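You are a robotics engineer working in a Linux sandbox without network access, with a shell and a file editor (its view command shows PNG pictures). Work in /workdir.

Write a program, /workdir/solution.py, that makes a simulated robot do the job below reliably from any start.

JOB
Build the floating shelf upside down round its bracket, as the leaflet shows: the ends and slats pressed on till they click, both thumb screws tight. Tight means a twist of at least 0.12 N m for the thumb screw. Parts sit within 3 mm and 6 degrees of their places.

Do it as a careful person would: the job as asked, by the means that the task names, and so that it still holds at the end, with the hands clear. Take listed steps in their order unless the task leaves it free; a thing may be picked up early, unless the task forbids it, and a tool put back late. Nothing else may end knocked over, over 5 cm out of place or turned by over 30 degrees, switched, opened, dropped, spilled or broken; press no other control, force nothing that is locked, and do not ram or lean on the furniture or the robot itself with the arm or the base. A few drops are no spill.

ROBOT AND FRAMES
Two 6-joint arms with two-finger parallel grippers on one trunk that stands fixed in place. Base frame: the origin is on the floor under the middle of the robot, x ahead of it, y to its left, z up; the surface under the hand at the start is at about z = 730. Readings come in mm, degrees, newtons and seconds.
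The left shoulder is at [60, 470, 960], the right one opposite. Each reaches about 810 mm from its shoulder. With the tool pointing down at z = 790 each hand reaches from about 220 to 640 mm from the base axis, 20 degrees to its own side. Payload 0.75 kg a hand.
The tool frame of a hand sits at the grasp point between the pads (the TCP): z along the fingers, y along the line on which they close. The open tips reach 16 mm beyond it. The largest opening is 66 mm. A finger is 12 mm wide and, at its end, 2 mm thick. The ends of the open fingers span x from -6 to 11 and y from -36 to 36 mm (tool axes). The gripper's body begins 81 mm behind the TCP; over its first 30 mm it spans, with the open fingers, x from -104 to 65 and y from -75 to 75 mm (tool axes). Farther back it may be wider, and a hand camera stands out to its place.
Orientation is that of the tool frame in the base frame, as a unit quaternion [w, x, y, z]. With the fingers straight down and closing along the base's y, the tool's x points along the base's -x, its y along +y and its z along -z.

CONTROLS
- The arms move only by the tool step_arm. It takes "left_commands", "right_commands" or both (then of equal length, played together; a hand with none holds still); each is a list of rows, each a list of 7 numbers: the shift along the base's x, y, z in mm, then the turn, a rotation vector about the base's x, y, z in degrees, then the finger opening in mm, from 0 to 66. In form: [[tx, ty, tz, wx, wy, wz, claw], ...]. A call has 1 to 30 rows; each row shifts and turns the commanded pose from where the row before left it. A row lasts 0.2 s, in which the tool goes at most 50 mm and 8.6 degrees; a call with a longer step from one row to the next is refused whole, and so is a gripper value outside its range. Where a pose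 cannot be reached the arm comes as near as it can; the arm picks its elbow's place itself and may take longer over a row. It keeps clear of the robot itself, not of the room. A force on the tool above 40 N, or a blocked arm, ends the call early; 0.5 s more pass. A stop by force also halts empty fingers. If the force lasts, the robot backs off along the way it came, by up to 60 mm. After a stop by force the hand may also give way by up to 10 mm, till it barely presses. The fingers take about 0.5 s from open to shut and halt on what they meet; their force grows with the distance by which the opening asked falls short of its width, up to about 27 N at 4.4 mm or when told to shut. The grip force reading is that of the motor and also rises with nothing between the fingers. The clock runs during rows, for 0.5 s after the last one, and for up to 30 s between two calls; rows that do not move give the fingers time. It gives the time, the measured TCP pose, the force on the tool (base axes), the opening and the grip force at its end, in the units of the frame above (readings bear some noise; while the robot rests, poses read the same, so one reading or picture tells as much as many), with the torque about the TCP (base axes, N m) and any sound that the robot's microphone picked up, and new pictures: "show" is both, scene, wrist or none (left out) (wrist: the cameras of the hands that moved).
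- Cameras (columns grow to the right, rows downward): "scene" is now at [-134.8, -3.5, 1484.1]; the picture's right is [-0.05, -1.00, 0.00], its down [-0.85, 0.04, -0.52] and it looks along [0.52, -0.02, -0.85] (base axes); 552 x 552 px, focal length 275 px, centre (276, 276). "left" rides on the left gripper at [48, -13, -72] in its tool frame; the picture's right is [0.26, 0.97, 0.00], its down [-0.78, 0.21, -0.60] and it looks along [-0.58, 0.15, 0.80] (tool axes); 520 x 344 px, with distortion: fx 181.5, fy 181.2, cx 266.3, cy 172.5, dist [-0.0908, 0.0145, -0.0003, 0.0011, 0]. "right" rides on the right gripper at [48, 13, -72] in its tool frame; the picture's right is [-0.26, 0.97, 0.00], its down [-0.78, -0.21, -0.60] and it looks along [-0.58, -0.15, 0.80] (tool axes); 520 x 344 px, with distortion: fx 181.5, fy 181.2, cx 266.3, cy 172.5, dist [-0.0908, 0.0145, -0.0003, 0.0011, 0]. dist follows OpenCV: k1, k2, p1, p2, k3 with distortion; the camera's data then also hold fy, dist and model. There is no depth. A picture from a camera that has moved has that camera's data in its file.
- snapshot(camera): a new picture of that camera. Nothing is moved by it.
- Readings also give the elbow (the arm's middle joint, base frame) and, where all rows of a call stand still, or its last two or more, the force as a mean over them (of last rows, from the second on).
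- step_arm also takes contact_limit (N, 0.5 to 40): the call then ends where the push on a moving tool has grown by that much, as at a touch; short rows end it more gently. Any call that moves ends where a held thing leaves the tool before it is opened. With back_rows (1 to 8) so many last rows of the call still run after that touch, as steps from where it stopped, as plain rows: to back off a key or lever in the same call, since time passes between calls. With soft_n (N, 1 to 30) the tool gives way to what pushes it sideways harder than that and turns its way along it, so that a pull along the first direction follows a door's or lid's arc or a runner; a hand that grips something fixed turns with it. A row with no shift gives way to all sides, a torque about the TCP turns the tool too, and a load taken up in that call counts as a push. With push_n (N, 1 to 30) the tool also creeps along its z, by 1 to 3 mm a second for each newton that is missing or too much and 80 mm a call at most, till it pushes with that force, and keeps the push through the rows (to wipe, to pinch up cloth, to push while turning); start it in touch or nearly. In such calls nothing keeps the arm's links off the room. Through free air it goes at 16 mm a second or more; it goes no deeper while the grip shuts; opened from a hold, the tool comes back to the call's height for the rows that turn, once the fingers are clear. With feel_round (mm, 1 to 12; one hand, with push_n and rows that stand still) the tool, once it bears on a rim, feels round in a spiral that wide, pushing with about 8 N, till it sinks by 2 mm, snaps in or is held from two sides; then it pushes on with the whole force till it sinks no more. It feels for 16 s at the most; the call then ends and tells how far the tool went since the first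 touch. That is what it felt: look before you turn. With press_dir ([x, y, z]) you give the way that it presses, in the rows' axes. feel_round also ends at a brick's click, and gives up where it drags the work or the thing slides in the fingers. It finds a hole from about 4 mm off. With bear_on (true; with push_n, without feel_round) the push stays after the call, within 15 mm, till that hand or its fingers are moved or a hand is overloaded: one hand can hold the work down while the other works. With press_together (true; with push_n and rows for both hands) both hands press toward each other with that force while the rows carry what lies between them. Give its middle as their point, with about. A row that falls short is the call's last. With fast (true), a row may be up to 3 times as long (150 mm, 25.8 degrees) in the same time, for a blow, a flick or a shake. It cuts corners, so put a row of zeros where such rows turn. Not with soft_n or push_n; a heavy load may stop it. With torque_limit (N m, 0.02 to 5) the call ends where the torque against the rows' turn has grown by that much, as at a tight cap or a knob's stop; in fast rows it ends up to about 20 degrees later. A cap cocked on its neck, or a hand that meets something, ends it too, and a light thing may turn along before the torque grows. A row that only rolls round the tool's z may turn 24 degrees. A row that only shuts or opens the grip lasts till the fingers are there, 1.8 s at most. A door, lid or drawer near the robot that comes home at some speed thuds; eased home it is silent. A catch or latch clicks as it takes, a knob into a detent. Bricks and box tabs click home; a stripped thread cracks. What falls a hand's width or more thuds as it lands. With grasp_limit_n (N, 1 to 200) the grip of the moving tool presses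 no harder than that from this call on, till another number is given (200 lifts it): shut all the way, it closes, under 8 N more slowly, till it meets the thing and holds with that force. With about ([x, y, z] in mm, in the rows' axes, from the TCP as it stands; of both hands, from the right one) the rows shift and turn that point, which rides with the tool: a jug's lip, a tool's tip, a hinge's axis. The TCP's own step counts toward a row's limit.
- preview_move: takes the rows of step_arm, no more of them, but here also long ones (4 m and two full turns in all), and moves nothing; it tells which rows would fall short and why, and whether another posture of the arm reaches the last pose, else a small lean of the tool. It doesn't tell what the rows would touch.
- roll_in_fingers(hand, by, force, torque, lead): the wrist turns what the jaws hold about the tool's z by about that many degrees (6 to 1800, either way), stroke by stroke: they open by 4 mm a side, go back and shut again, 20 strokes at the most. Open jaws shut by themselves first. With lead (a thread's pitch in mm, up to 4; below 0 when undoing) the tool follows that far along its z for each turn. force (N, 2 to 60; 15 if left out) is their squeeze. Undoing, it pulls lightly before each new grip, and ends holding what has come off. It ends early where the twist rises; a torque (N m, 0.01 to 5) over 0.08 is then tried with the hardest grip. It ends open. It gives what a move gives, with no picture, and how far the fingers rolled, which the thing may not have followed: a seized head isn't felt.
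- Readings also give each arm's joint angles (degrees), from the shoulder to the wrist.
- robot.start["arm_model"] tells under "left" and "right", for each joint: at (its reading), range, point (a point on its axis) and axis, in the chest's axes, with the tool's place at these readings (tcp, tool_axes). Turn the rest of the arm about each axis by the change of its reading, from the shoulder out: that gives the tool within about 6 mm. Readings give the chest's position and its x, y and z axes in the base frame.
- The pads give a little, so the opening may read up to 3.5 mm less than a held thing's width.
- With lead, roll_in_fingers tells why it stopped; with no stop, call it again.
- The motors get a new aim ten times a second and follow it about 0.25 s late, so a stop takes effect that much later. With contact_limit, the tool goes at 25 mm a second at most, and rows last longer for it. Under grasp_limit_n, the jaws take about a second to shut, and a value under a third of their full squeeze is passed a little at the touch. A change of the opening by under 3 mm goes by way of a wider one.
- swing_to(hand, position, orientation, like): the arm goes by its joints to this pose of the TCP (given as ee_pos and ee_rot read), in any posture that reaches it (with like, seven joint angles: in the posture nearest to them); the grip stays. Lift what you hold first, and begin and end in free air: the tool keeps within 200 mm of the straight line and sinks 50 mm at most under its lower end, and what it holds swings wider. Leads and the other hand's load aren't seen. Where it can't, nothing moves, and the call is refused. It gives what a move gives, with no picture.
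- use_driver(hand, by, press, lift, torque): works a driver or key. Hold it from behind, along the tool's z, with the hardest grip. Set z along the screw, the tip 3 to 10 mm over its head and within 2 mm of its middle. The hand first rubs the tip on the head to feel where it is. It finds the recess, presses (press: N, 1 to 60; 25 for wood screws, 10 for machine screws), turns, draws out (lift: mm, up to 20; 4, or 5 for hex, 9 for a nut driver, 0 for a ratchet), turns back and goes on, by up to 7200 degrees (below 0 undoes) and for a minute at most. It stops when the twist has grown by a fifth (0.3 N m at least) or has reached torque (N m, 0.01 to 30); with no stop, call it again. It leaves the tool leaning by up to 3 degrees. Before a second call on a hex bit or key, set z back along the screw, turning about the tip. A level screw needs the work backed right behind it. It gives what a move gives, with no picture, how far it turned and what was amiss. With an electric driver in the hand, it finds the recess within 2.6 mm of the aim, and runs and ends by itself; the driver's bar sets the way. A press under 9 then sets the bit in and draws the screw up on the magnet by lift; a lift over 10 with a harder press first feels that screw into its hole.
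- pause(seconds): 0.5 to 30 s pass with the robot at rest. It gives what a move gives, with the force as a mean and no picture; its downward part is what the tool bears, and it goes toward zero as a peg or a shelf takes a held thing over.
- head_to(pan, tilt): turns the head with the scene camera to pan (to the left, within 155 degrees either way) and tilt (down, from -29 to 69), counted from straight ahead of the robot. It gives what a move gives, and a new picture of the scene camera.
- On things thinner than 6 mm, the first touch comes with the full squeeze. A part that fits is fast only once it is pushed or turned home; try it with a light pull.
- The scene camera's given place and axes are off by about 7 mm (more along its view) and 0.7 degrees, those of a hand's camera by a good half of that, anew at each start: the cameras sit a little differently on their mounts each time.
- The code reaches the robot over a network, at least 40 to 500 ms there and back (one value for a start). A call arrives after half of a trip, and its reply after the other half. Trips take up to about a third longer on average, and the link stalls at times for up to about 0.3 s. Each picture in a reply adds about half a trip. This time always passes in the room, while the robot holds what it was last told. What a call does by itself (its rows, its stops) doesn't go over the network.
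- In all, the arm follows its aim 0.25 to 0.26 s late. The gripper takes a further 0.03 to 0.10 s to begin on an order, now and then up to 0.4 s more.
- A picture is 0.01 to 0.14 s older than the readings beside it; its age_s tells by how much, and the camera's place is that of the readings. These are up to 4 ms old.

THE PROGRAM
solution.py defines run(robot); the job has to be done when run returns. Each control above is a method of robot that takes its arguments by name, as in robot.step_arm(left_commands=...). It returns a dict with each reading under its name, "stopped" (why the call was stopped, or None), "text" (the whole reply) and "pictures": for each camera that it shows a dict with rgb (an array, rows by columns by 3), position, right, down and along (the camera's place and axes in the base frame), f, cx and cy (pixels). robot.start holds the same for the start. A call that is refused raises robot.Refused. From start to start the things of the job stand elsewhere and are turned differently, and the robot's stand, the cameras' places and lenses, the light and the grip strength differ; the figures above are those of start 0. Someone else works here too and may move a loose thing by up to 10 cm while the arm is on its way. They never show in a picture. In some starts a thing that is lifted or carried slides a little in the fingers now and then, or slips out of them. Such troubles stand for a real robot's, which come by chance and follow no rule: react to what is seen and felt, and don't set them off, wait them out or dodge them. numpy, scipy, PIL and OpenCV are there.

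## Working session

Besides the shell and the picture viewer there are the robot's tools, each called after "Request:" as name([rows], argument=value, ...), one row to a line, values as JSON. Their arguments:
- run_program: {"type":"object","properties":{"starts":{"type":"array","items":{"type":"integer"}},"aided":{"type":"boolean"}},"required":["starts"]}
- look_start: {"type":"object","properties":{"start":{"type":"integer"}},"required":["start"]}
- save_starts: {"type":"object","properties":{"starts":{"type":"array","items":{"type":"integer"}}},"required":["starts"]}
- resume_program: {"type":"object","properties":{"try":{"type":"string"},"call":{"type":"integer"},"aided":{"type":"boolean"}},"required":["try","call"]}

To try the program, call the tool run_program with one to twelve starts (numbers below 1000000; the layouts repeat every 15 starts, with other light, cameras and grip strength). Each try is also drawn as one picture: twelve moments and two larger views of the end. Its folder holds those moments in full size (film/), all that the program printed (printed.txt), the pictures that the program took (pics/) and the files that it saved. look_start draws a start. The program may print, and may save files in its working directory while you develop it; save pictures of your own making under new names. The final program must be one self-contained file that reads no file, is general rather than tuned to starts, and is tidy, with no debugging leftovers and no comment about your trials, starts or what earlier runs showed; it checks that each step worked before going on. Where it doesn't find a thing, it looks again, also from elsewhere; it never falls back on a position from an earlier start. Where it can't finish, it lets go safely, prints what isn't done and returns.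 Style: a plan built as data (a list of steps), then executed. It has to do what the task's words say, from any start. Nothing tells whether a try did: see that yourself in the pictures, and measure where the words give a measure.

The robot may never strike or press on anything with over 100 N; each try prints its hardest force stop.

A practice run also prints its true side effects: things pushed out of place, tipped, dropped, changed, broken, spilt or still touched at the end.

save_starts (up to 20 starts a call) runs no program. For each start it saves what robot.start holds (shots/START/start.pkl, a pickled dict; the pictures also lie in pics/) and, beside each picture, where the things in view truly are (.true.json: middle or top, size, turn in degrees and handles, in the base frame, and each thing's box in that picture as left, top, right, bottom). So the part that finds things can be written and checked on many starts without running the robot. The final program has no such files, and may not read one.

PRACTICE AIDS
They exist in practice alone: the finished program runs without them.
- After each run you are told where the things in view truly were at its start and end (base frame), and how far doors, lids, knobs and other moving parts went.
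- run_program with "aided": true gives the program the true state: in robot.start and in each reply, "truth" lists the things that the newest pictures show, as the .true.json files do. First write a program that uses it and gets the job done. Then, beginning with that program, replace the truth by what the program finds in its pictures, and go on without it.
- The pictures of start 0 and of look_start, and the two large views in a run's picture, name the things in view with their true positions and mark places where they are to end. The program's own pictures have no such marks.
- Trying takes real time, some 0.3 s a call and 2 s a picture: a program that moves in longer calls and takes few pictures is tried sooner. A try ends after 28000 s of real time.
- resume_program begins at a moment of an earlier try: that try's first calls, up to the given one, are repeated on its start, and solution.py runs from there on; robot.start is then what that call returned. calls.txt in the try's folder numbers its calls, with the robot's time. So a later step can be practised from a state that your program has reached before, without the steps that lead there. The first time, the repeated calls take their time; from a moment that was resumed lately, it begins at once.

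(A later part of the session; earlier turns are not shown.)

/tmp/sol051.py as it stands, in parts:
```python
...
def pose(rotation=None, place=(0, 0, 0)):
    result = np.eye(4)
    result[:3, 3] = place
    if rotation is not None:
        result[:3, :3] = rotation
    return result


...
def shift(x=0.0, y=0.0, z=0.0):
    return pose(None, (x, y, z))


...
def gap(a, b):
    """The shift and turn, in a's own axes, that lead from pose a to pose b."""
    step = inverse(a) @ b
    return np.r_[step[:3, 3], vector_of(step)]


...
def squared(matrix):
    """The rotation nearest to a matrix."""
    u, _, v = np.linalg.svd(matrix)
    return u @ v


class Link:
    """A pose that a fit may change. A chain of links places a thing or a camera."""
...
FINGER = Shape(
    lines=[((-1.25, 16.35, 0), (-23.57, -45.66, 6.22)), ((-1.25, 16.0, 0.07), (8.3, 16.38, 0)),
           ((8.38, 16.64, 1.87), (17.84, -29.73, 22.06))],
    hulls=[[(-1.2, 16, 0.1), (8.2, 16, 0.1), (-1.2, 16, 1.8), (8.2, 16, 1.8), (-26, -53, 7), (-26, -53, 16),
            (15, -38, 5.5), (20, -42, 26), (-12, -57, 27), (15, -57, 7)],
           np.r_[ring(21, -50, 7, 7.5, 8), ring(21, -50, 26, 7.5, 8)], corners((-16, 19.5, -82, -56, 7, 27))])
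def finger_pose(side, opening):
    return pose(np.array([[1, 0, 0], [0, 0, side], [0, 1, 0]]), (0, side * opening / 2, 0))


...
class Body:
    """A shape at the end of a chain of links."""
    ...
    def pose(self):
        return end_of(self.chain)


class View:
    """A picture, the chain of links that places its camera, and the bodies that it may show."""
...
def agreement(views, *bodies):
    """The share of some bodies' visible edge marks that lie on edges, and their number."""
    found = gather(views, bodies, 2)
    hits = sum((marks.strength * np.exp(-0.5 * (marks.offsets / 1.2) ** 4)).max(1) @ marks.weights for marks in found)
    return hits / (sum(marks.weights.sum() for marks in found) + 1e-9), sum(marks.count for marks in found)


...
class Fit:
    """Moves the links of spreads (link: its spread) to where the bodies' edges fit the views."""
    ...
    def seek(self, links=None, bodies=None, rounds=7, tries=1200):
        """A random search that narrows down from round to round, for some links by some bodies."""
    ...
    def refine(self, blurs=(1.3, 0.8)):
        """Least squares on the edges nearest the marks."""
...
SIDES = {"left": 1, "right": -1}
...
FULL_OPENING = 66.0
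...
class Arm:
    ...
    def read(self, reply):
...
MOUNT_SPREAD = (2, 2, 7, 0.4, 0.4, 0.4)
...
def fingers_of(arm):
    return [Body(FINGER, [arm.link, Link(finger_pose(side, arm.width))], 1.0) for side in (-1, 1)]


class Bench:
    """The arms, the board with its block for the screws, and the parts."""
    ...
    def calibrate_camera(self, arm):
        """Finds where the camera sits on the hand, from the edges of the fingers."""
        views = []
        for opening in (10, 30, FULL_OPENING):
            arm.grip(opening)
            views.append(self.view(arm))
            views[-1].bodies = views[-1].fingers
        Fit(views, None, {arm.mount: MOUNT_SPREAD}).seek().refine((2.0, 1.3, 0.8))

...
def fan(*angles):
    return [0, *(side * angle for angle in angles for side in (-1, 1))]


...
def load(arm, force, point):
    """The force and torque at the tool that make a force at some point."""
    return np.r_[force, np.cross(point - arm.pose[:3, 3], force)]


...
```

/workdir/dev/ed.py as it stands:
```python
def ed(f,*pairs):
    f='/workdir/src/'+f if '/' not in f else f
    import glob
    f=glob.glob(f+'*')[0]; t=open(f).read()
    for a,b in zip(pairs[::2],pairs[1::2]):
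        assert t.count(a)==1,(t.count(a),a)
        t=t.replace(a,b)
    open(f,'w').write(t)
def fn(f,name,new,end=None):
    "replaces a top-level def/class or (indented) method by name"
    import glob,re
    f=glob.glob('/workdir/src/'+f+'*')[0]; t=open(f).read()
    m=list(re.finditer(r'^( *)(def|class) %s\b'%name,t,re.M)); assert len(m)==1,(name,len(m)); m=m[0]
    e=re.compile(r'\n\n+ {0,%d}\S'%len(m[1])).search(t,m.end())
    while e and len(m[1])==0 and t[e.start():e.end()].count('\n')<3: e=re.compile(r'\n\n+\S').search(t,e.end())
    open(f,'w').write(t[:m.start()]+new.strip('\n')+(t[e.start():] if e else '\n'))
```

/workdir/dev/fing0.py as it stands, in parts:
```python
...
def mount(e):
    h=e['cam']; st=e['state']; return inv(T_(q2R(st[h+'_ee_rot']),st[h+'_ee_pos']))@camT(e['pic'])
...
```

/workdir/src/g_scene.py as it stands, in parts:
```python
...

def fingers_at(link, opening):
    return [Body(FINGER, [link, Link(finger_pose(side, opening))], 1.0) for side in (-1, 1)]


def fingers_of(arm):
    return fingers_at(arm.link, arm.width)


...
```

```bash
cd /workdir; cp src_051/h_planning.py src/h_planning.py
python - <<'E'
exec(open('/workdir/dev/ed.py').read())
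ed('g_', '''def fingers_at(link, opening):
    return [Body(FINGER, [link, Link(finger_pose(side, opening))], 1.0) for side in (-1, 1)]


''', '', '''    return fingers_at(arm.link, arm.width)''', '''    return [Body(FINGER, [arm.link, Link(finger_pose(side, arm.width))], 1.0) for side in (-1, 1)]''')
E
cat > dev/cal.py <<'E'
import sys,glob,json,types,time
exec(open('/tmp/sol051.py').read())
np.set_printoptions(precision=1,suppress=True,linewidth=200)
def pic(f):
    d=json.load(open(f[:-3]+'json')); d['rgb']=cv2.imread(f)[...,::-1].copy(); return d
for run_ in sorted(sum((glob.glob('/workdir/runs/'+p) for p in sys.argv[1:]),[])):
  fs=sorted(glob.glob(f'{run_}/pics/*.png'),key=lambda f:int(f.split('/')[-1].split('_')[0]))
  for hand,s in SIDES.items():
    M=pose(squared(np.array([[0.26*s,0.97,0],[-0.78,0.21*s,-0.6],[-0.58,0.15*s,0.8]]).T),(48,-13*s,-72))
    arm=types.SimpleNamespace(link=Link(np.eye(4)),mount=Link(M),width=10)
    def view(f,w): arm.width=w; return View(pic(f),[arm.link,arm.mount],[],fingers_of(arm))
    cal=[f for f in fs[3:] if hand in f][:3]
    views=[view(f,w) for f,w in zip(cal,(10,30,66))]
    t=time.time()
    Fit(views,None,{arm.mount:MOUNT_SPREAD}).seek().refine((2,1.3,.8))
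    sc=lambda:agreement(views,*[b for v in views for b in v.bodies])[0]
    first=(sc(),gap(M,arm.mount.value)); res=[]
    for z in (-14,-7,0,7,14):
        arm.mount.value=M@shift(z=z)
        Fit(views,None,{arm.mount:(2.5,2.5,3,.5,.5,.5)}).seek().refine((2,1.3,.8))
        res.append((sc(),gap(M,arm.mount.value)))
    b=max(res,key=lambda r:r[0])
    print(run_[-14:],hand[0],'%.2f'%first[0],first[1],'| %.2f'%b[0],b[1],np.round([r[0] for r in res],2).tolist(),'%.1fs'%(time.time()-t),flush=True)
E
export OMP_NUM_THREADS=1 OPENBLAS_NUM_THREADS=1
(timeout 100 python dev/cal.py '052_start*[0-9]' > /tmp/c1.txt 2>&1 &) ; timeout 100 python dev/cal.py '051_start*[0-9]' > /tmp/c2.txt 2>&1; cat /tmp/c1.txt /tmp/c2.txt
```

```text
/052_start6002 l 0.86 [-0.5 -2.2 -4.1  0.1  0.3  0.1] | 0.86 [-0.6 -2.3 -4.   0.1  0.4  0.1] [0.86, 0.86, 0.86, 0.86, 0.85] 0.3s
/052_start6002 r 0.82 [-1.4  1.8 -2.9  0.1  0.1 -0.2] | 0.82 [-1.5  1.8 -2.9  0.1  0.2 -0.2] [0.82, 0.82, 0.82, 0.82, 0.82] 0.3s
/052_start6011 l 0.90 [-0.1  1.2  9.2  0.1 -0.2  0. ] | 0.91 [-0.1  1.2  9.3  0.2 -0.2  0. ] [0.57, 0.9, 0.9, 0.91, 0.91] 0.3s
/052_start6011 r 0.91 [-4.2  0.1  3.7  0.1 -0.1 -0.3] | 0.91 [-4.2  0.1  3.8  0.1 -0.  -0.3] [0.9, 0.91, 0.91, 0.91, 0.91] 0.3s
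/052_start6516 l 0.87 [-0.4  1.6 -1.5 -0.1  0.2 -0. ] | 0.87 [-0.4  1.7 -1.7 -0.   0.2 -0. ] [0.87, 0.87, 0.87, 0.87, 0.87] 0.3s
/052_start6516 r 0.85 [-4.6 -8.4  2.  -0.1  0.  -0.1] | 0.86 [-4.6 -8.5  1.9 -0.1  0.  -0.1] [0.32, 0.86, 0.85, 0.27, 0.3] 0.3s
/052_start6519 l 0.88 [ 2.9 -3.8  8.1  0.5  0.  -0.5] | 0.88 [ 2.9 -3.7  8.   0.5  0.  -0.5] [0.79, 0.88, 0.88, 0.88, 0.88] 0.3s
/052_start6519 r 0.86 [-3.   1.7  0.5 -0.4 -0.4  0.1] | 0.86 [-3.   1.6  0.5 -0.4 -0.4  0.1] [0.86, 0.86, 0.86, 0.86, 0.86] 0.3s
/052_start7005 l 0.87 [ 1.6 -5.2 -7.4  0.4  0.1 -0.1] | 0.88 [ 1.5 -5.1 -7.4  0.4  0.2 -0.1] [0.88, 0.88, 0.87, 0.33, 0.34] 0.3s
/052_start7005 r 0.84 [ 2.  -3.   0.  -0.2  0.2 -0.2] | 0.85 [ 2.  -3.  -0.1 -0.2  0.2 -0.2] [0.85, 0.85, 0.85, 0.85, 0.85] 0.3s
/052_start7008 l 0.88 [ 1.5  4.  -9.4  0.3 -0.3 -0. ] | 0.88 [ 1.5  4.1 -9.4  0.3 -0.3 -0. ] [0.88, 0.88, 0.88, 0.58, 0.48] 0.3s
/052_start7008 r 0.89 [-0.5  0.8  5.   0.1  0.  -0. ] | 0.89 [-0.5  0.8  5.1  0.1  0.  -0. ] [0.89, 0.89, 0.89, 0.89, 0.89] 0.3s
/052_start7014 l 0.86 [ 1.1 -3.2  5.2 -0.2  0.2 -0.4] | 0.86 [ 1.  -3.3  5.3 -0.2  0.2 -0.4] [0.85, 0.86, 0.85, 0.86, 0.86] 0.3s
/052_start7014 r 0.84 [-3.4  3.2 -0.7 -0.2 -0.3 -0.1] | 0.84 [-3.3  3.1 -0.6 -0.2 -0.3 -0.1] [0.31, 0.84, 0.84, 0.84, 0.84] 0.3s
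/052_start7017 l 0.86 [ 2.  -1.6 -2.7  0.2 -0.2  0. ] | 0.86 [ 2.1 -1.5 -2.7  0.3 -0.2  0. ] [0.85, 0.86, 0.86, 0.86, 0.53] 0.3s
/052_start7017 r 0.88 [-0.  -5.9  4.3  0.5 -0.5 -0.3] | 0.88 [ 0.  -5.9  4.3  0.5 -0.6 -0.3] [0.43, 0.88, 0.88, 0.88, 0.88] 0.3s
s/051_start600 l 0.91 [-0.7  2.1  0.7 -0.1  0.6  0.3] | 0.92 [-0.8  2.1  0.8 -0.1  0.7  0.3] [0.91, 0.91, 0.91, 0.91, 0.92] 0.3s
s/051_start600 r 0.81 [-1.9 -1.2 -0.1  0.1 -0.2 -0.3] | 0.81 [-1.9 -1.3  0.   0.1 -0.2 -0.3] [0.81, 0.81, 0.81, 0.81, 0.81] 0.3s
s/051_start601 l 0.85 [-0.5 -0.9 -1.5  0.1 -0.2  0. ] | 0.85 [-0.4 -0.8 -1.6  0.2 -0.3  0. ] [0.85, 0.85, 0.85, 0.85, 0.84] 0.3s
s/051_start601 r 0.84 [-2.1  2.  -3.3 -0.1 -0.2 -0.3] | 0.84 [-2.1  2.1 -3.4 -0.1 -0.2 -0.3] [0.84, 0.84, 0.84, 0.84, 0.44] 0.3s
s/051_start602 l 0.88 [-0.9  3.3  4.8  0.   0.  -0.1] | 0.88 [-1.   3.3  4.9  0.   0.  -0.1] [0.17, 0.88, 0.88, 0.88, 0.88] 0.3s
s/051_start602 r 0.85 [-3.  -0.5  4.5 -0.4 -0.4 -0. ] | 0.85 [-3.  -0.5  4.6 -0.5 -0.4 -0. ] [0.35, 0.85, 0.85, 0.85, 0.85] 0.3s
s/051_start603 l 0.87 [-2.9 -1.6  7.1  0.5 -0.   0.5] | 0.87 [-2.9 -1.5  7.1  0.5  0.   0.5] [0.38, 0.77, 0.87, 0.87, 0.87] 0.3s
s/051_start603 r 0.81 [-1.1 -1.  -5.9 -0.  -0.2 -0.4] | 0.82 [-1.1 -1.  -5.8 -0.  -0.2 -0.5] [0.81, 0.81, 0.82, 0.81, 0.42] 0.3s
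s/051_start604 l 0.90 [-1.  -0.  -0.5  0.1  0.1  0.3] | 0.91 [-1.   0.1 -0.7  0.2  0.2  0.3] [0.91, 0.91, 0.9, 0.9, 0.9] 0.3s
s/051_start604 r 0.91 [ 0.4 -1.4  3.9  0.2  0.  -0.2] | 0.91 [ 0.3 -1.3  3.8  0.2  0.1 -0.2] [0.91, 0.91, 0.91, 0.91, 0.91] 0.3s
s/051_start605 l 0.83 [-1.3 -1.6 -1.8 -0.1  0.   0.4] | 0.83 [-1.3 -1.6 -1.9 -0.1  0.   0.4] [0.83, 0.83, 0.83, 0.82, 0.47] 0.3s
s/051_start605 r 0.82 [-0.4  0.4  2.8 -0.1 -0.4 -0.1] | 0.82 [-0.3  0.4  2.7 -0.1 -0.4 -0.1] [0.82, 0.82, 0.82, 0.82, 0.82] 0.3s
s/051_start606 l 0.91 [-1.2 -2.  -3.2 -0.1 -0.1  0.5] | 0.92 [-1.2 -2.1 -3.  -0.1 -0.1  0.5] [0.9, 0.91, 0.91, 0.92, 0.91] 0.3s
s/051_start606 r 0.90 [-1.8  2.6 -7.   0.3  0.2 -0.3] | 0.90 [-1.8  2.7 -7.   0.3  0.2 -0.4] [0.89, 0.9, 0.9, 0.89, 0.53] 0.3s
s/051_start607 l 0.85 [-2.1  2.2 -8.5  0.1 -0.1 -0.1] | 0.86 [-2.1  2.2 -8.4  0.1 -0.1 -0. ] [0.85, 0.85, 0.86, 0.85, 0.47] 0.3s
s/051_start607 r 0.89 [-0.2  2.5  5.2  0.3  0.  -0.3] | 0.89 [-0.2  2.6  5.1  0.4  0.  -0.3] [0.89, 0.89, 0.89, 0.89, 0.89] 0.3s
s/051_start608 l 0.86 [-0.3  1.6 -3.   0.1  0.   0.2] | 0.86 [-0.2  1.7 -3.1  0.2  0.   0.2] [0.86, 0.86, 0.86, 0.86, 0.53] 0.3s
s/051_start608 r 0.89 [ 0.   0.1  6.4 -0.1  0.3 -0. ] | 0.89 [-0.   0.1  6.5 -0.1  0.4 -0. ] [0.89, 0.89, 0.89, 0.89, 0.89] 0.3s
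s/051_start609 l 0.87 [ 0.4 -1.7 -1.1  0.2  0.   0.1] | 0.87 [ 0.4 -1.6 -1.2  0.3  0.   0.1] [0.87, 0.87, 0.87, 0.86, 0.86] 0.3s
s/051_start609 r 0.84 [-6.7  2.4 -1.5  0.  -0.3 -0.2] | 0.85 [-6.8  2.5 -1.6  0.1 -0.3 -0.3] [0.85, 0.84, 0.84, 0.84, 0.84] 0.3s
s/051_start610 l 0.87 [ 1.1 -5.  -1.1  0.1  0.1  0.2] | 0.87 [ 1.1 -5.1 -1.   0.1  0.1  0.2] [0.87, 0.87, 0.87, 0.87, 0.35] 0.3s
s/051_start610 r 0.85 [-1.7  4.3 -3.5 -0.1  0.1 -0.2] | 0.85 [-1.7  4.3 -3.4 -0.   0.2 -0.2] [0.85, 0.85, 0.85, 0.85, 0.74] 0.3s
s/051_start611 l 0.92 [ 0.5 -1.5  6.2  0.1  0.   0.2] | 0.92 [ 0.5 -1.5  6.3  0.1  0.   0.2] [0.72, 0.92, 0.92, 0.92, 0.92] 0.3s
s/051_start611 r 0.82 [ 0.8  1.  -1.  -0.2 -0.3 -0.2] | 0.82 [ 0.8  1.  -1.  -0.2 -0.3 -0.1] [0.82, 0.82, 0.82, 0.82, 0.82] 0.3s
```

```bash
cd /workdir; ls runs/052_start6516 | head -20; grep -il "mount" runs/052_start6516/*.txt runs/052_start6516/*.log 2>/dev/null; grep -n "MOUNT_SPREAD\|\.mount" src/*.py dev/hooks.py; grep -n "def fan" -A4 src/a_math.py
cat > dev/cal2.py <<'E'
import sys,glob,json,types,time
exec(open('/tmp/sol051.py').read())
np.set_printoptions(precision=1,suppress=True,linewidth=200)
def pic(f):
    d=json.load(open(f[:-3]+'json')); d['rgb']=cv2.imread(f)[...,::-1].copy(); return d
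rng=np.random.default_rng(1)
for run_,hand in (('052_start6516','right'),('051_start609','right'),('052_start7008','left')):
    fs=sorted(glob.glob(f'/workdir/runs/{run_}/pics/*.png'),key=lambda f:int(f.split('/')[-1].split('_')[0])); s=SIDES[hand]
    M=pose(squared(np.array([[0.26*s,0.97,0],[-0.78,0.21*s,-0.6],[-0.58,0.15*s,0.8]]).T),(48,-13*s,-72))
    arm=types.SimpleNamespace(link=Link(np.eye(4)),mount=Link(M),width=10)
    def view(f,w): arm.width=w; return View(pic(f),[arm.link,arm.mount],[],fingers_of(arm))
    cal=[f for f in fs[3:] if hand in f][:3]
    for k in range(8):
        views=[view(f,w+rng.normal()*0.2) for f,w in zip(cal,(10,30,66))]
        sc=lambda:agreement(views,*[b for v in views for b in v.bodies])[0]
        arm.mount.value=M
        Fit(views,None,{arm.mount:MOUNT_SPREAD}).seek().refine((2,1.3,.8))
        first=(sc(),gap(M,arm.mount.value)); res=[]; t=time.time()
        for step in itertools.product(fan(5),repeat=2):
            arm.mount.value=M@shift(*step)
            Fit(views,None,{arm.mount:MOUNT_SPREAD}).seek().refine((2,1.3,.8))
            res.append((sc(),gap(M,arm.mount.value)))
        b=max(res,key=lambda r:r[0])
        print(run_[-9:],hand[0],'%.2f'%first[0],first[1],'| %.2f'%b[0],b[1],np.round([r[0] for r in res],2).tolist(),'%.1fs'%(time.time()-t),flush=True)
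E
export OMP_NUM_THREADS=1 OPENBLAS_NUM_THREADS=1; timeout 100 python dev/cal2.py; sed -n 1,200p src/m_plan.py
```

```text
calls.txt
cl.pkl
dev.txt
film
film.png
pics
printed.txt
solution.py
v001.jpg
v001.pkl
v002.jpg
v002.pkl
v003.jpg
v003.pkl
v004.jpg
v004.pkl
v005.jpg
v005.pkl
v006.jpg
v006.pkl
src/f_arm.py:32:        self.mount = Link(inverse(tool_reading(robot.start, hand)) @ camera_reading(robot.start["pictures"][hand]))
src/g_scene.py:3:MOUNT_SPREAD = (2, 2, 7, 0.4, 0.4, 0.4)
src/g_scene.py:147:        return View(picture, [arm.link, arm.mount], self.bodies, fingers)
src/g_scene.py:156:        Fit(views, None, {arm.mount: MOUNT_SPREAD}).seek().refine((2.0, 1.3, 0.8))
src/i2_looking.py:15:    sights = arm.mount.value[:3, 3] + np.outer(distance + longer, rotation_of(-ahead * Y) @ Z)
dev/hooks.py:21:    pickle.dump(dict(rgb=v.rgb,focal=v.focal,centre=v.centre,dist=v.dist,tool=arm.pose,mount=arm.mount.value,width=arm.width,hand=arm.hand,truth=STATE.get('truth'),old=[old.get(p) for p in self.parts],board=self.board.pose,block=self.block.pose,joints=arm.joints,errors=arm.errors,parts=[(p.name,p.pose,'arm' if isinstance(p.on,Arm) else p.on and p.on.name) for p in self.parts]),open('v%03d.pkl'%n,'wb'))
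start6516 r 0.86 [-4.6 -8.4  1.8 -0.1 -0.  -0.1] | 0.86 [-4.7 -8.5  1.9 -0.1  0.1 -0.2] [0.86, 0.86, 0.22, 0.86, 0.86, 0.25, 0.23, 0.23, 0.11] 0.5s
start6516 r 0.46 [-4.  -5.2 -1.4 -0.  -0.1  0. ] | 0.85 [-4.7 -8.5  1.8 -0.1  0.1 -0.2] [0.46, 0.85, 0.24, 0.85, 0.85, 0.27, 0.22, 0.23, 0.11] 0.5s
start6516 r 0.86 [-4.6 -8.4  1.8 -0.1 -0.  -0.1] | 0.86 [-4.7 -8.5  1.9 -0.1  0.1 -0.2] [0.86, 0.86, 0.24, 0.86, 0.86, 0.26, 0.23, 0.23, 0.1] 0.4s
start6516 r 0.86 [-4.6 -8.4  1.9 -0.1  0.  -0.1] | 0.86 [-4.7 -8.5  1.9 -0.1  0.1 -0.2] [0.86, 0.86, 0.26, 0.86, 0.86, 0.26, 0.24, 0.24, 0.11] 0.4s
start6516 r 0.85 [-4.6 -8.4  2.2 -0.   0.  -0.1] | 0.85 [-4.7 -8.4  2.2 -0.   0.1 -0.2] [0.85, 0.85, 0.24, 0.85, 0.85, 0.27, 0.23, 0.23, 0.1] 0.5s
start6516 r 0.44 [-4.  -4.6 -1.9  0.  -0.1 -0. ] | 0.86 [-4.7 -8.6  2.2 -0.1  0.1 -0.1] [0.44, 0.86, 0.26, 0.86, 0.86, 0.25, 0.23, 0.24, 0.1] 0.5s
start6516 r 0.85 [-4.6 -8.4  2.  -0.1  0.  -0.2] | 0.85 [-4.7 -8.5  2.1 -0.1  0.1 -0.2] [0.85, 0.85, 0.24, 0.85, 0.85, 0.35, 0.23, 0.24, 0.1] 0.5s
start6516 r 0.86 [-4.6 -8.4  1.6 -0.1 -0.  -0.1] | 0.86 [-4.7 -8.4  1.6 -0.1  0.1 -0.2] [0.86, 0.86, 0.26, 0.86, 0.86, 0.25, 0.22, 0.25, 0.1] 0.4s
_start609 r 0.85 [-6.9  2.4 -1.1  0.  -0.2 -0.3] | 0.85 [-7.   2.6 -1.2  0.1 -0.1 -0.3] [0.85, 0.27, 0.85, 0.85, 0.85, 0.85, 0.28, 0.22, 0.24] 0.4s
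_start609 r 0.85 [-6.7  2.5 -1.5  0.  -0.3 -0.2] | 0.85 [-6.9  2.6 -1.6  0.1 -0.2 -0.3] [0.85, 0.27, 0.85, 0.85, 0.85, 0.85, 0.27, 0.21, 0.25] 0.4s
_start609 r 0.80 [-6.7  2.4 -1.2  0.  -0.3 -0.2] | 0.80 [-6.7  2.4 -1.2  0.  -0.3 -0.2] [0.8, 0.27, 0.8, 0.79, 0.79, 0.79, 0.25, 0.2, 0.2] 0.4s
_start609 r 0.81 [-6.7  2.5 -1.7  0.  -0.3 -0.2] | 0.81 [-6.7  2.6 -1.8  0.1 -0.3 -0.3] [0.81, 0.24, 0.81, 0.81, 0.81, 0.81, 0.25, 0.21, 0.24] 0.4s
_start609 r 0.84 [-6.8  2.4 -1.3  0.  -0.2 -0.2] | 0.84 [-6.9  2.5 -1.3  0.1 -0.1 -0.3] [0.84, 0.27, 0.84, 0.84, 0.84, 0.84, 0.27, 0.21, 0.2] 0.4s
_start609 r 0.84 [-6.8  2.4 -1.1  0.  -0.2 -0.3] | 0.84 [-6.8  2.5 -1.2  0.1 -0.2 -0.3] [0.84, 0.27, 0.84, 0.84, 0.84, 0.84, 0.27, 0.21, 0.2] 0.4s
_start609 r 0.84 [-6.8  2.4 -1.3  0.  -0.2 -0.2] | 0.84 [-6.8  2.4 -1.3  0.  -0.2 -0.2] [0.84, 0.26, 0.84, 0.84, 0.84, 0.84, 0.27, 0.21, 0.2] 0.5s
_start609 r 0.84 [-6.7  2.4 -1.3  0.  -0.3 -0.2] | 0.84 [-6.7  2.4 -1.3  0.  -0.3 -0.2] [0.84, 0.27, 0.84, 0.84, 0.84, 0.84, 0.26, 0.21, 0.24] 0.4s
start7008 l 0.88 [ 1.4  4.1 -9.6  0.3 -0.3 -0.1] | 0.88 [ 1.6  4.2 -9.7  0.4 -0.4 -0. ] [0.88, 0.88, 0.88, 0.88, 0.48, 0.88, 0.88, 0.88, 0.88] 0.5s
start7008 l 0.89 [ 1.5  4.  -9.3  0.3 -0.3 -0. ] | 0.89 [ 1.7  4.2 -9.4  0.4 -0.4 -0. ] [0.89, 0.89, 0.89, 0.89, 0.49, 0.89, 0.89, 0.89, 0.89] 0.5s
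start7008 l 0.86 [ 1.4  4.1 -9.6  0.3 -0.3 -0. ] | 0.86 [ 1.6  4.2 -9.7  0.4 -0.4 -0. ] [0.86, 0.86, 0.86, 0.86, 0.46, 0.86, 0.86, 0.59, 0.86] 0.4s
start7008 l 0.87 [ 1.4  4.  -9.2  0.3 -0.3 -0. ] | 0.88 [ 1.6  3.9 -9.1  0.2 -0.4 -0. ] [0.87, 0.87, 0.87, 0.87, 0.48, 0.87, 0.87, 0.88, 0.87] 0.5s
start7008 l 0.89 [ 1.4  4.  -9.1  0.3 -0.3 -0. ] | 0.89 [ 1.6  3.8 -9.1  0.2 -0.4 -0. ] [0.89, 0.89, 0.89, 0.89, 0.48, 0.89, 0.89, 0.89, 0.89] 0.5s
start7008 l 0.89 [ 1.5  4.  -9.3  0.3 -0.3 -0. ] | 0.89 [ 1.7  4.2 -9.4  0.4 -0.4 -0. ] [0.89, 0.89, 0.89, 0.88, 0.49, 0.89, 0.89, 0.89, 0.89] 0.5s
start7008 l 0.89 [ 1.4  3.9 -9.   0.3 -0.2 -0. ] | 0.89 [ 1.4  4.1 -9.1  0.4 -0.2 -0. ] [0.89, 0.89, 0.89, 0.89, 0.48, 0.89, 0.89, 0.89, 0.89] 0.5s
start7008 l 0.89 [ 1.4  4.  -9.5  0.3 -0.3 -0.1] | 0.89 [ 1.6  4.2 -9.6  0.4 -0.4 -0. ] [0.89, 0.88, 0.89, 0.89, 0.48, 0.89, 0.89, 0.89, 0.89] 0.5s
# ---------------------------------------------------------------- the plan

PANEL_X, TRIES = 16.0, 8
PRESSES = {END: [((0, 0, 32), 0)]}
PRESSES.update({shape: [((x, 0, 6), rub) for rub in (0, 3, 5) for x in (150, -150)] for shape in SLATS})


def reach_cost(bench, place):
    """How hard the work is for the arms with the panel in a pose."""
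    total, bush_costs = 0, []
    for step in PLAN:
        if step.act is fit:
            part = next(part for part in bench.kit if part.name == step.name)
            costs = np.array([Stop(bench, part, place @ seat, True).costs for seat in alike(part.shape, step.seat)])
            costs += [grasp.cost for grasp in GRASPS[part.shape]]
            if step.how is seat_slat:
                costs += Stop(bench, part, part.pose).costs
            total += min(costs.min(), 40)
            bush_costs += [costs.min((0, 2)).sum()] * (part.shape is SCREW)
    return total + min(bush_costs) + winding_cost(bench, place) + min(winding_cost(bench, place @ shift(12)), 6)


def winding_cost(bench, place):
    """The strain of holding the tool straight over each thumb screw, with the panel in a pose."""
    tools = [np.array(alike(SCREW, place @ bush @ shift(z=20) @ DOWN)) for bush in BUSHES.values()]
    return sum(min(strain(arm, each).min() for arm in bench.arms) for each in tools)


def lane_to(bench, target, part):
    """What must be free of a part for the panel to slide to a pose, and for the hands to work there."""
    margin = {END: 16, SCREW: 16, RIB: 4, SPAR: 4}.get(part.shape, 1)
    return [Body(PANEL.surround(margin), [Link(between(bench.panel.pose, target, share))]) for share in (0.1, 0.5, 1)]


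def panel_target(bench):
    """Where on the board the panel is best reached, with the fewest things in its way."""
    options = [bench.board.pose @ shift(PANEL_X, y) for y in range(-30, 61, 5)]
    costs = [reach_cost(bench, place) + 1.5 * sum(in_zone(part, lane_to(bench, place, part)) for part in bench.loose())
             for place in options]
    say('targets', np.round(costs, 1))
    return options[np.argmin(costs)]


def perched(bench):
    """The thumb screws that hang on the edge of their block, from where they may fall and roll out of reach."""
    necks = {part: carry(inverse(bench.block.pose) @ part.pose, [18 * Z]) for part in bench.loose("thumb screw")}
    return [part for part, neck in necks.items()
            if tilt(part.pose) < 30 and BLOCK.clearance(neck)[0] < 9 and norm((neck - BLOCK_HOLES)[:, :2]).min() > 6]


def secure_screw(bench, _):
    if not (leg := way_out(bench, perched(bench)[0], [])):
        raise Trouble("there is no other place for the thumb screw")
    move(bench, leg)


def screws_are_safe(bench, step):
    return bench.tries[step.what] > 1 or not perched(bench)


def panel_is_sure(bench, _):
    return not (bench.knocked and bench.panel.found)


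def panel_is_near(bench, step):
    if bench.target is None:
        return False
    begun, miss = bool(bench.seated), gap(bench.target, bench.panel.pose)
    covered = any(part.shape in SLATS for part in bench.seated)
    near = norm(miss[:2]) < 9 + 9 * begun and abs(miss[5]) < 4 + 4 * begun
    if covered or (begun and bench.tries[step.what] > 2):
        return True
    return near and winding_cost(bench, bench.panel.pose) < np.inf


def bring_panel(bench, _):
    """Clears the panel's way and slides it. What could not be cleared is pushed along, and sought anew."""
    if bench.target is None:
        bench.target = panel_target(bench)
    lanes = {part: lane_to(bench, bench.target, part) for part in bench.loose()}
    for part, lane in lanes.items():
        clear(bench, lane, [part])
    drag(bench, bench.target)
    for part, lane in lanes.items():
        if in_zone(part, lane):
            part.lose()


def lies_in(bench, part, seat):
    """Whether a part lies in a seat, or a slat or the bracket near enough to be slid there."""
    if part.shape is BRACKET:
        misses = carry(inverse(bench.panel.pose @ seat) @ part.pose, TIPS) - TIPS
        return ((misses > (MOUTH + 3, -8, -8)) & (misses < 8)).all()
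    misses = carry(part.pose, part.shape.corners) - carry(seat_for(bench, part, seat), part.shape.corners)
    slack = 7 if part.shape in SLATS else 2.5
    return not part.misfit and norm(misses[:, :2]).max() < slack and abs(misses[:, 2]).max() < slack + 1


def settle(bench, part, seat):
    """Takes a part to be in a seat. One that has yet to click or to be lined up stays as it was seen."""
    unsure = part.shape in (*PRESSES, BRACKET) and not part.fast
    part.put(part.pose if unsure else seat_for(bench, part, seat), bench.panel)
    part.seat = seat


def fit(bench, step):
    """Brings a part to its seat and seats it, unless it lies there already. What has clicked stays."""
    part = next((part for part in bench.loose(step.name) if lies_in(bench, part, step.seat)), None)
    if part is None:
        job = Seating(bench, *fetch(bench, step.name, step.seat, step.lift))
        part = job.part
        try:
            step.how(job)
        finally:
            if job.clicked and part.shape in PRESSES:
                part.fast = True
                settle(bench, part, step.seat)
                if job.arm.held:
                    let_go(bench, job.arm, bench.panel)
    settle(bench, part, step.seat)


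def press_home(bench, step):
    """Presses on a part till it clicks, or is found to have clicked before."""
    part = bench.part_in(step.seat)
    clicked = any(press(bench, part, *way) for way in PRESSES[part.shape])
    part.fast = clicked or bench.clicks > len(bench.clicked)
    if not part.fast:
        locate(bench, part, (6, 1.5, 3, 2))
        part.seat, part.misfit = None, True
        raise Trouble(f"the {part.name} did not click")
    settle(bench, part, step.seat)


def line_up(bench, _):
    bench.bracket.fast = lined_up(bench)
    if not bench.bracket.fast:
        slide_again(bench)


def needs_no_lining_up(bench, step):
    return bench.bracket.fast or bench.tries[step.what] > 3 or bench.drilled.on is bench.panel


def push_bracket(bench, _):
    """Under its slat the bracket is hardly seen, so one that may have been pushed out is pushed back."""
    for y in ARMS:
        push_flush(bench, y)
    bench.bracket.fast = True


def needs_no_push(bench, step):
    return bench.bracket.fast or bench.tries[step.what] > 1


def is_fitted(bench, step):
    return bench.part_in(step.seat) is not None


def is_fast(bench, step):
    return is_fitted(bench, step) and bench.part_in(step.seat).fast


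Step = collections.namedtuple("Step", "what act done name seat how lift", defaults=(None, None, None, 0.0))
ACROSS = turn(Z, 90)
END_SEATS = {"right": shift(-4, DOWELS[0], 10), "left": shift(-4, DOWELS[1], 10)}
SLAT_SEATS = {"plain slat": shift(24, 0, 42) @ ACROSS, "drilled slat": shift(-32, 0, 42) @ ACROSS}
BRACKET_SEAT = shift(-9, 0, 10.3)
BUSHES = {"right": shift(-32, ARMS[0], 48), "left": shift(-32, ARMS[1], 48)}
PLAN = [
    Step("find the board and the panel", lambda bench, _: get_bearings(bench), lambda bench, _: bench.block.found),
    Step("make sure of the panel's place", lambda bench, _: confirm_panel(bench), panel_is_sure),
    Step("find the parts", lambda bench, _: find_missing(bench), lambda bench, _: not bench.missing()),
    Step("stand the thumb screws safely", secure_screw, screws_are_safe),
    Step("slide the panel within reach of both hands", bring_panel, panel_is_near),
    *[Step(f"set the {side} rib in its groove", fit, is_fitted, "rib", shift(-4, y, 5), seat_rib)
      for side, y in zip(("right", "middle", "left"), GROOVES)],
    Step("set the spar across the ribs", fit, is_fitted, "spar", shift(-4, 0, 10) @ ACROSS, seat_spar),
    *[step for side, seat in END_SEATS.items() for step in (
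        Step(f"set the {side} end on its dowels", fit, is_fitted, "end", seat, seat_end),
        Step(f"press the {side} end till it clicks", press_home, is_fast, "end", seat))],
    Step("slide the bracket through the spar", fit, is_fitted, "bracket", BRACKET_SEAT, seat_bracket),
    Step("line the bracket up", line_up, needs_no_lining_up, "bracket", BRACKET_SEAT),
    *[step for name, seat in SLAT_SEATS.items() for step in (
        Step(f"set the {name} on its dowels", fit, is_fitted, name, seat, seat_slat, 7.0),
        Step(f"press the {name} till it clicks", press_home, is_fast, name, seat))],
    Step("push the bracket flush", push_bracket, needs_no_push),
    *[step for side, seat in BUSHES.items() for step in (
        Step(f"put the {side} thumb screw in", fit, is_fitted, "thumb screw", seat, seat_screw, -THREAD_START),
        Step(f"tighten the {side} thumb screw", tighten, is_fast, "thumb screw", seat))],
]


def free_hand(bench, arm):
    """Gets a hand empty and clear after some trouble. A part that it still holds is put back."""
    part = arm.held
    arm.send([], rest=3)
    if part and not holds(arm, part.grasp.width):
        arm.held = None
        part.lose()
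```

```bash
cd /workdir; python - <<'E'
exec(open('/workdir/dev/ed.py').read())
ed('g_', '''        views = []
        for opening in (10, 30, FULL_OPENING):''', '''        views, trials, told = [], [], arm.mount.value
        for opening in (10, 30, FULL_OPENING):''',
'''        Fit(views, None, {arm.mount: MOUNT_SPREAD}).seek().refine((2.0, 1.3, 0.8))
''', '''        for step in itertools.product(fan(5), repeat=2):
            arm.mount.value = told @ shift(*step)
            Fit(views, None, {arm.mount: MOUNT_SPREAD}).seek().refine((2.0, 1.3, 0.8))
            share = np.mean([agreement([view], *view.fingers)[0] for view in views])
            trials.append((share - 0.03 * any(step), arm.mount.value))
        arm.mount.value = max(trials, key=lambda trial: trial[0])[1]
''')
E
export OMP_NUM_THREADS=1 OPENBLAS_NUM_THREADS=1
python dev/final.py; diff /tmp/sol051.py solution.py; python -m pyflakes solution.py 2>&1 | head; grep -n "say(\|NOTE(\|truth\|open(\|pickle\|imwrite" solution.py | head
cat > dev/cal3.py <<'E'
import sys,glob,json,types,time
exec(open('/workdir/solution.py').read())
np.set_printoptions(precision=1,suppress=True,linewidth=200)
def pic(f):
    d=json.load(open(f[:-3]+'json')); d['rgb']=cv2.imread(f)[...,::-1].copy(); return d
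rng=np.random.default_rng(1)
for run_,hand in (('052_start6516','right'),('051_start600','left')):
    fs=sorted(glob.glob(f'/workdir/runs/{run_}/pics/*.png'),key=lambda f:int(f.split('/')[-1].split('_')[0])); s=SIDES[hand]
    M=pose(squared(np.array([[0.26*s,0.97,0],[-0.78,0.21*s,-0.6],[-0.58,0.15*s,0.8]]).T),(48,-13*s,-72))
    for k in range(6):
        arm=types.SimpleNamespace(link=Link(np.eye(4)),mount=Link(M),width=10)
        def grip(w): arm.width=w+rng.normal()*.2
        arm.grip=grip
        cal=iter([f for f in fs[3:] if hand in f][:3])
        b=types.SimpleNamespace(view=lambda arm:View(pic(next(cal)),[arm.link,arm.mount],[],fingers_of(arm)))
        Bench.calibrate_camera(b,arm); print(run_,gap(M,arm.mount.value))
E
python dev/cal3.py; cp solution.py /tmp/sol053.py; rm -rf src_053; cp -r src src_053
```

```text
3101 lines -> /workdir/solution.py
undefined set() ; over 120: 0
954c954
<         views = []
---
>         views, trials, told = [], [], arm.mount.value
959c959,964
<         Fit(views, None, {arm.mount: MOUNT_SPREAD}).seek().refine((2.0, 1.3, 0.8))
---
>         for step in itertools.product(fan(5), repeat=2):
>             arm.mount.value = told @ shift(*step)
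>             Fit(views, None, {arm.mount: MOUNT_SPREAD}).seek().refine((2.0, 1.3, 0.8))
>             share = np.mean([agreement([view], *view.fingers)[0] for view in views])
>             trials.append((share - 0.03 * any(step), arm.mount.value))
>         arm.mount.value = max(trials, key=lambda trial: trial[0])[1]
1009a1015,1027
>     def seek_along(self, views, part):
>         """Tries out moves of a part along its length, after which its long edges still fit. Tells of such a move."""
>         bodies, kept, sizes = self.with_riders(part), part.link.value, part.shape.high - part.shape.low
>         trials = [(agreement(views, *bodies)[0] + 0.06, kept)]
>         for step in fan(15, 32, 49, 66, 83, 100)[1:]:
>             if abs(step) < sizes.max() - 30:
>                 part.link.value = kept @ shift(*step * (sizes == sizes.max()))
>                 Fit(views, bodies, {part.link: part.level_spread(5, 1.2)}).seek(rounds=4, tries=400).refine()
>                 share, count = agreement(views, *bodies)
>                 trials.append((share * count / (count + 4), part.link.value))
>         part.link.value = max(trials, key=lambda trial: trial[0])[1]
>         return part.link.value is not kept
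> 
1020a1039,1045
>     def check_panel(self, arm, size=1.3):
>         """The first look at the panel after the arm was on its way."""
>         view, seen = self.check(arm, self.panel, size), self.panel.pose
>         if self.seek_along([view], self.panel) and norm(gap(seen, self.panel.pose)[:3]) > 8:
>             raise Trouble("the panel has been moved")
>         return view
> 
2011a2037,2041
> def upward(tool):
>     """The steepest way along the pads. On it, open fingers pass a part that leans."""
>     return unit(Z - tool[:3, 1] * tool[2, 1])
> 
> 
2034c2064
<     A shift along its length shows only from the side, so a part that has moved is seen from there again.
---
>     A shift along its length may show only from the side, so a part that has moved is seen from there again.
2039c2069,2070
<         bench.check(arm, part, 3)
---
>         side_view = bench.check(arm, part, 3)
>         bench.seek_along([side_view], part)
2042c2073,2075
<         bench.check(arm, part, 0.7)
---
>         near_view = bench.check(arm, part, 0.7)
>         for views in ([side_view, near_view], [near_view]):
>             bench.seek_along(views, part)
2050c2083
<     arm.glide(moved(part.pose @ grasp.pose, 30 * Z + 2 * away), rest=1)
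---
>     arm.glide(moved(part.pose @ grasp.pose, 30 * upward(part.pose @ grasp.pose) + 2 * away), rest=1)
2054c2087
<         arm.glide(moved(target, height * Z), 5)
---
>         arm.glide(moved(target, height * upward(target)), 5)
2084c2117
<     arm.glide(moved(arm.pose, 45 * Z), 6)
---
>     arm.glide(moved(arm.pose, 45 * upward(arm.pose)), 6)
2110c2143
< def check_grip(part, view):
---
> def check_grip(part, view, least=0.35):
2113c2146
<     if share < 0.35 and count > 80:
---
>     if share < least and count > 80:
2362c2395,2396
<         check_grip(self.part, self.check(doubt))
---
>         on_panel = self.base is self.bench.panel
>         check_grip(self.part, self.bench.check_panel(self.arm, doubt) if on_panel else self.check())
2439c2473
<     bench.check(arm, bench.panel)
---
>     bench.check_panel(arm)
2578c2612
<             self.job.check()
---
>             check_grip(self.job.part, self.job.check(), 0.45)
2706a2741
>         self.bench.check_panel(arm)
python3.13: No module named pyflakes
052_start6516 [-4.6 -8.4  1.8 -0.1 -0.  -0.1]
052_start6516 [-4.7 -8.5  1.8 -0.1  0.1 -0.2]
052_start6516 [-4.6 -8.4  1.8 -0.1 -0.  -0.1]
052_start6516 [-4.6 -8.4  1.9 -0.1  0.  -0.1]
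052_start6516 [-4.6 -8.4  2.2 -0.   0.  -0.1]
052_start6516 [-4.7 -8.6  2.2 -0.1  0.1 -0.1]
051_start600 [-0.6  2.1  0.7 -0.1  0.6  0.3]
051_start600 [-0.7  2.2  0.3 -0.1  0.6  0.3]
051_start600 [-0.5  2.1  0.9 -0.1  0.5  0.4]
051_start600 [-0.7  2.1  0.6 -0.1  0.6  0.3]
051_start600 [-0.8  2.   0.9 -0.1  0.7  0.3]
051_start600 [-0.7  2.1  0.5 -0.1  0.6  0.3]
```

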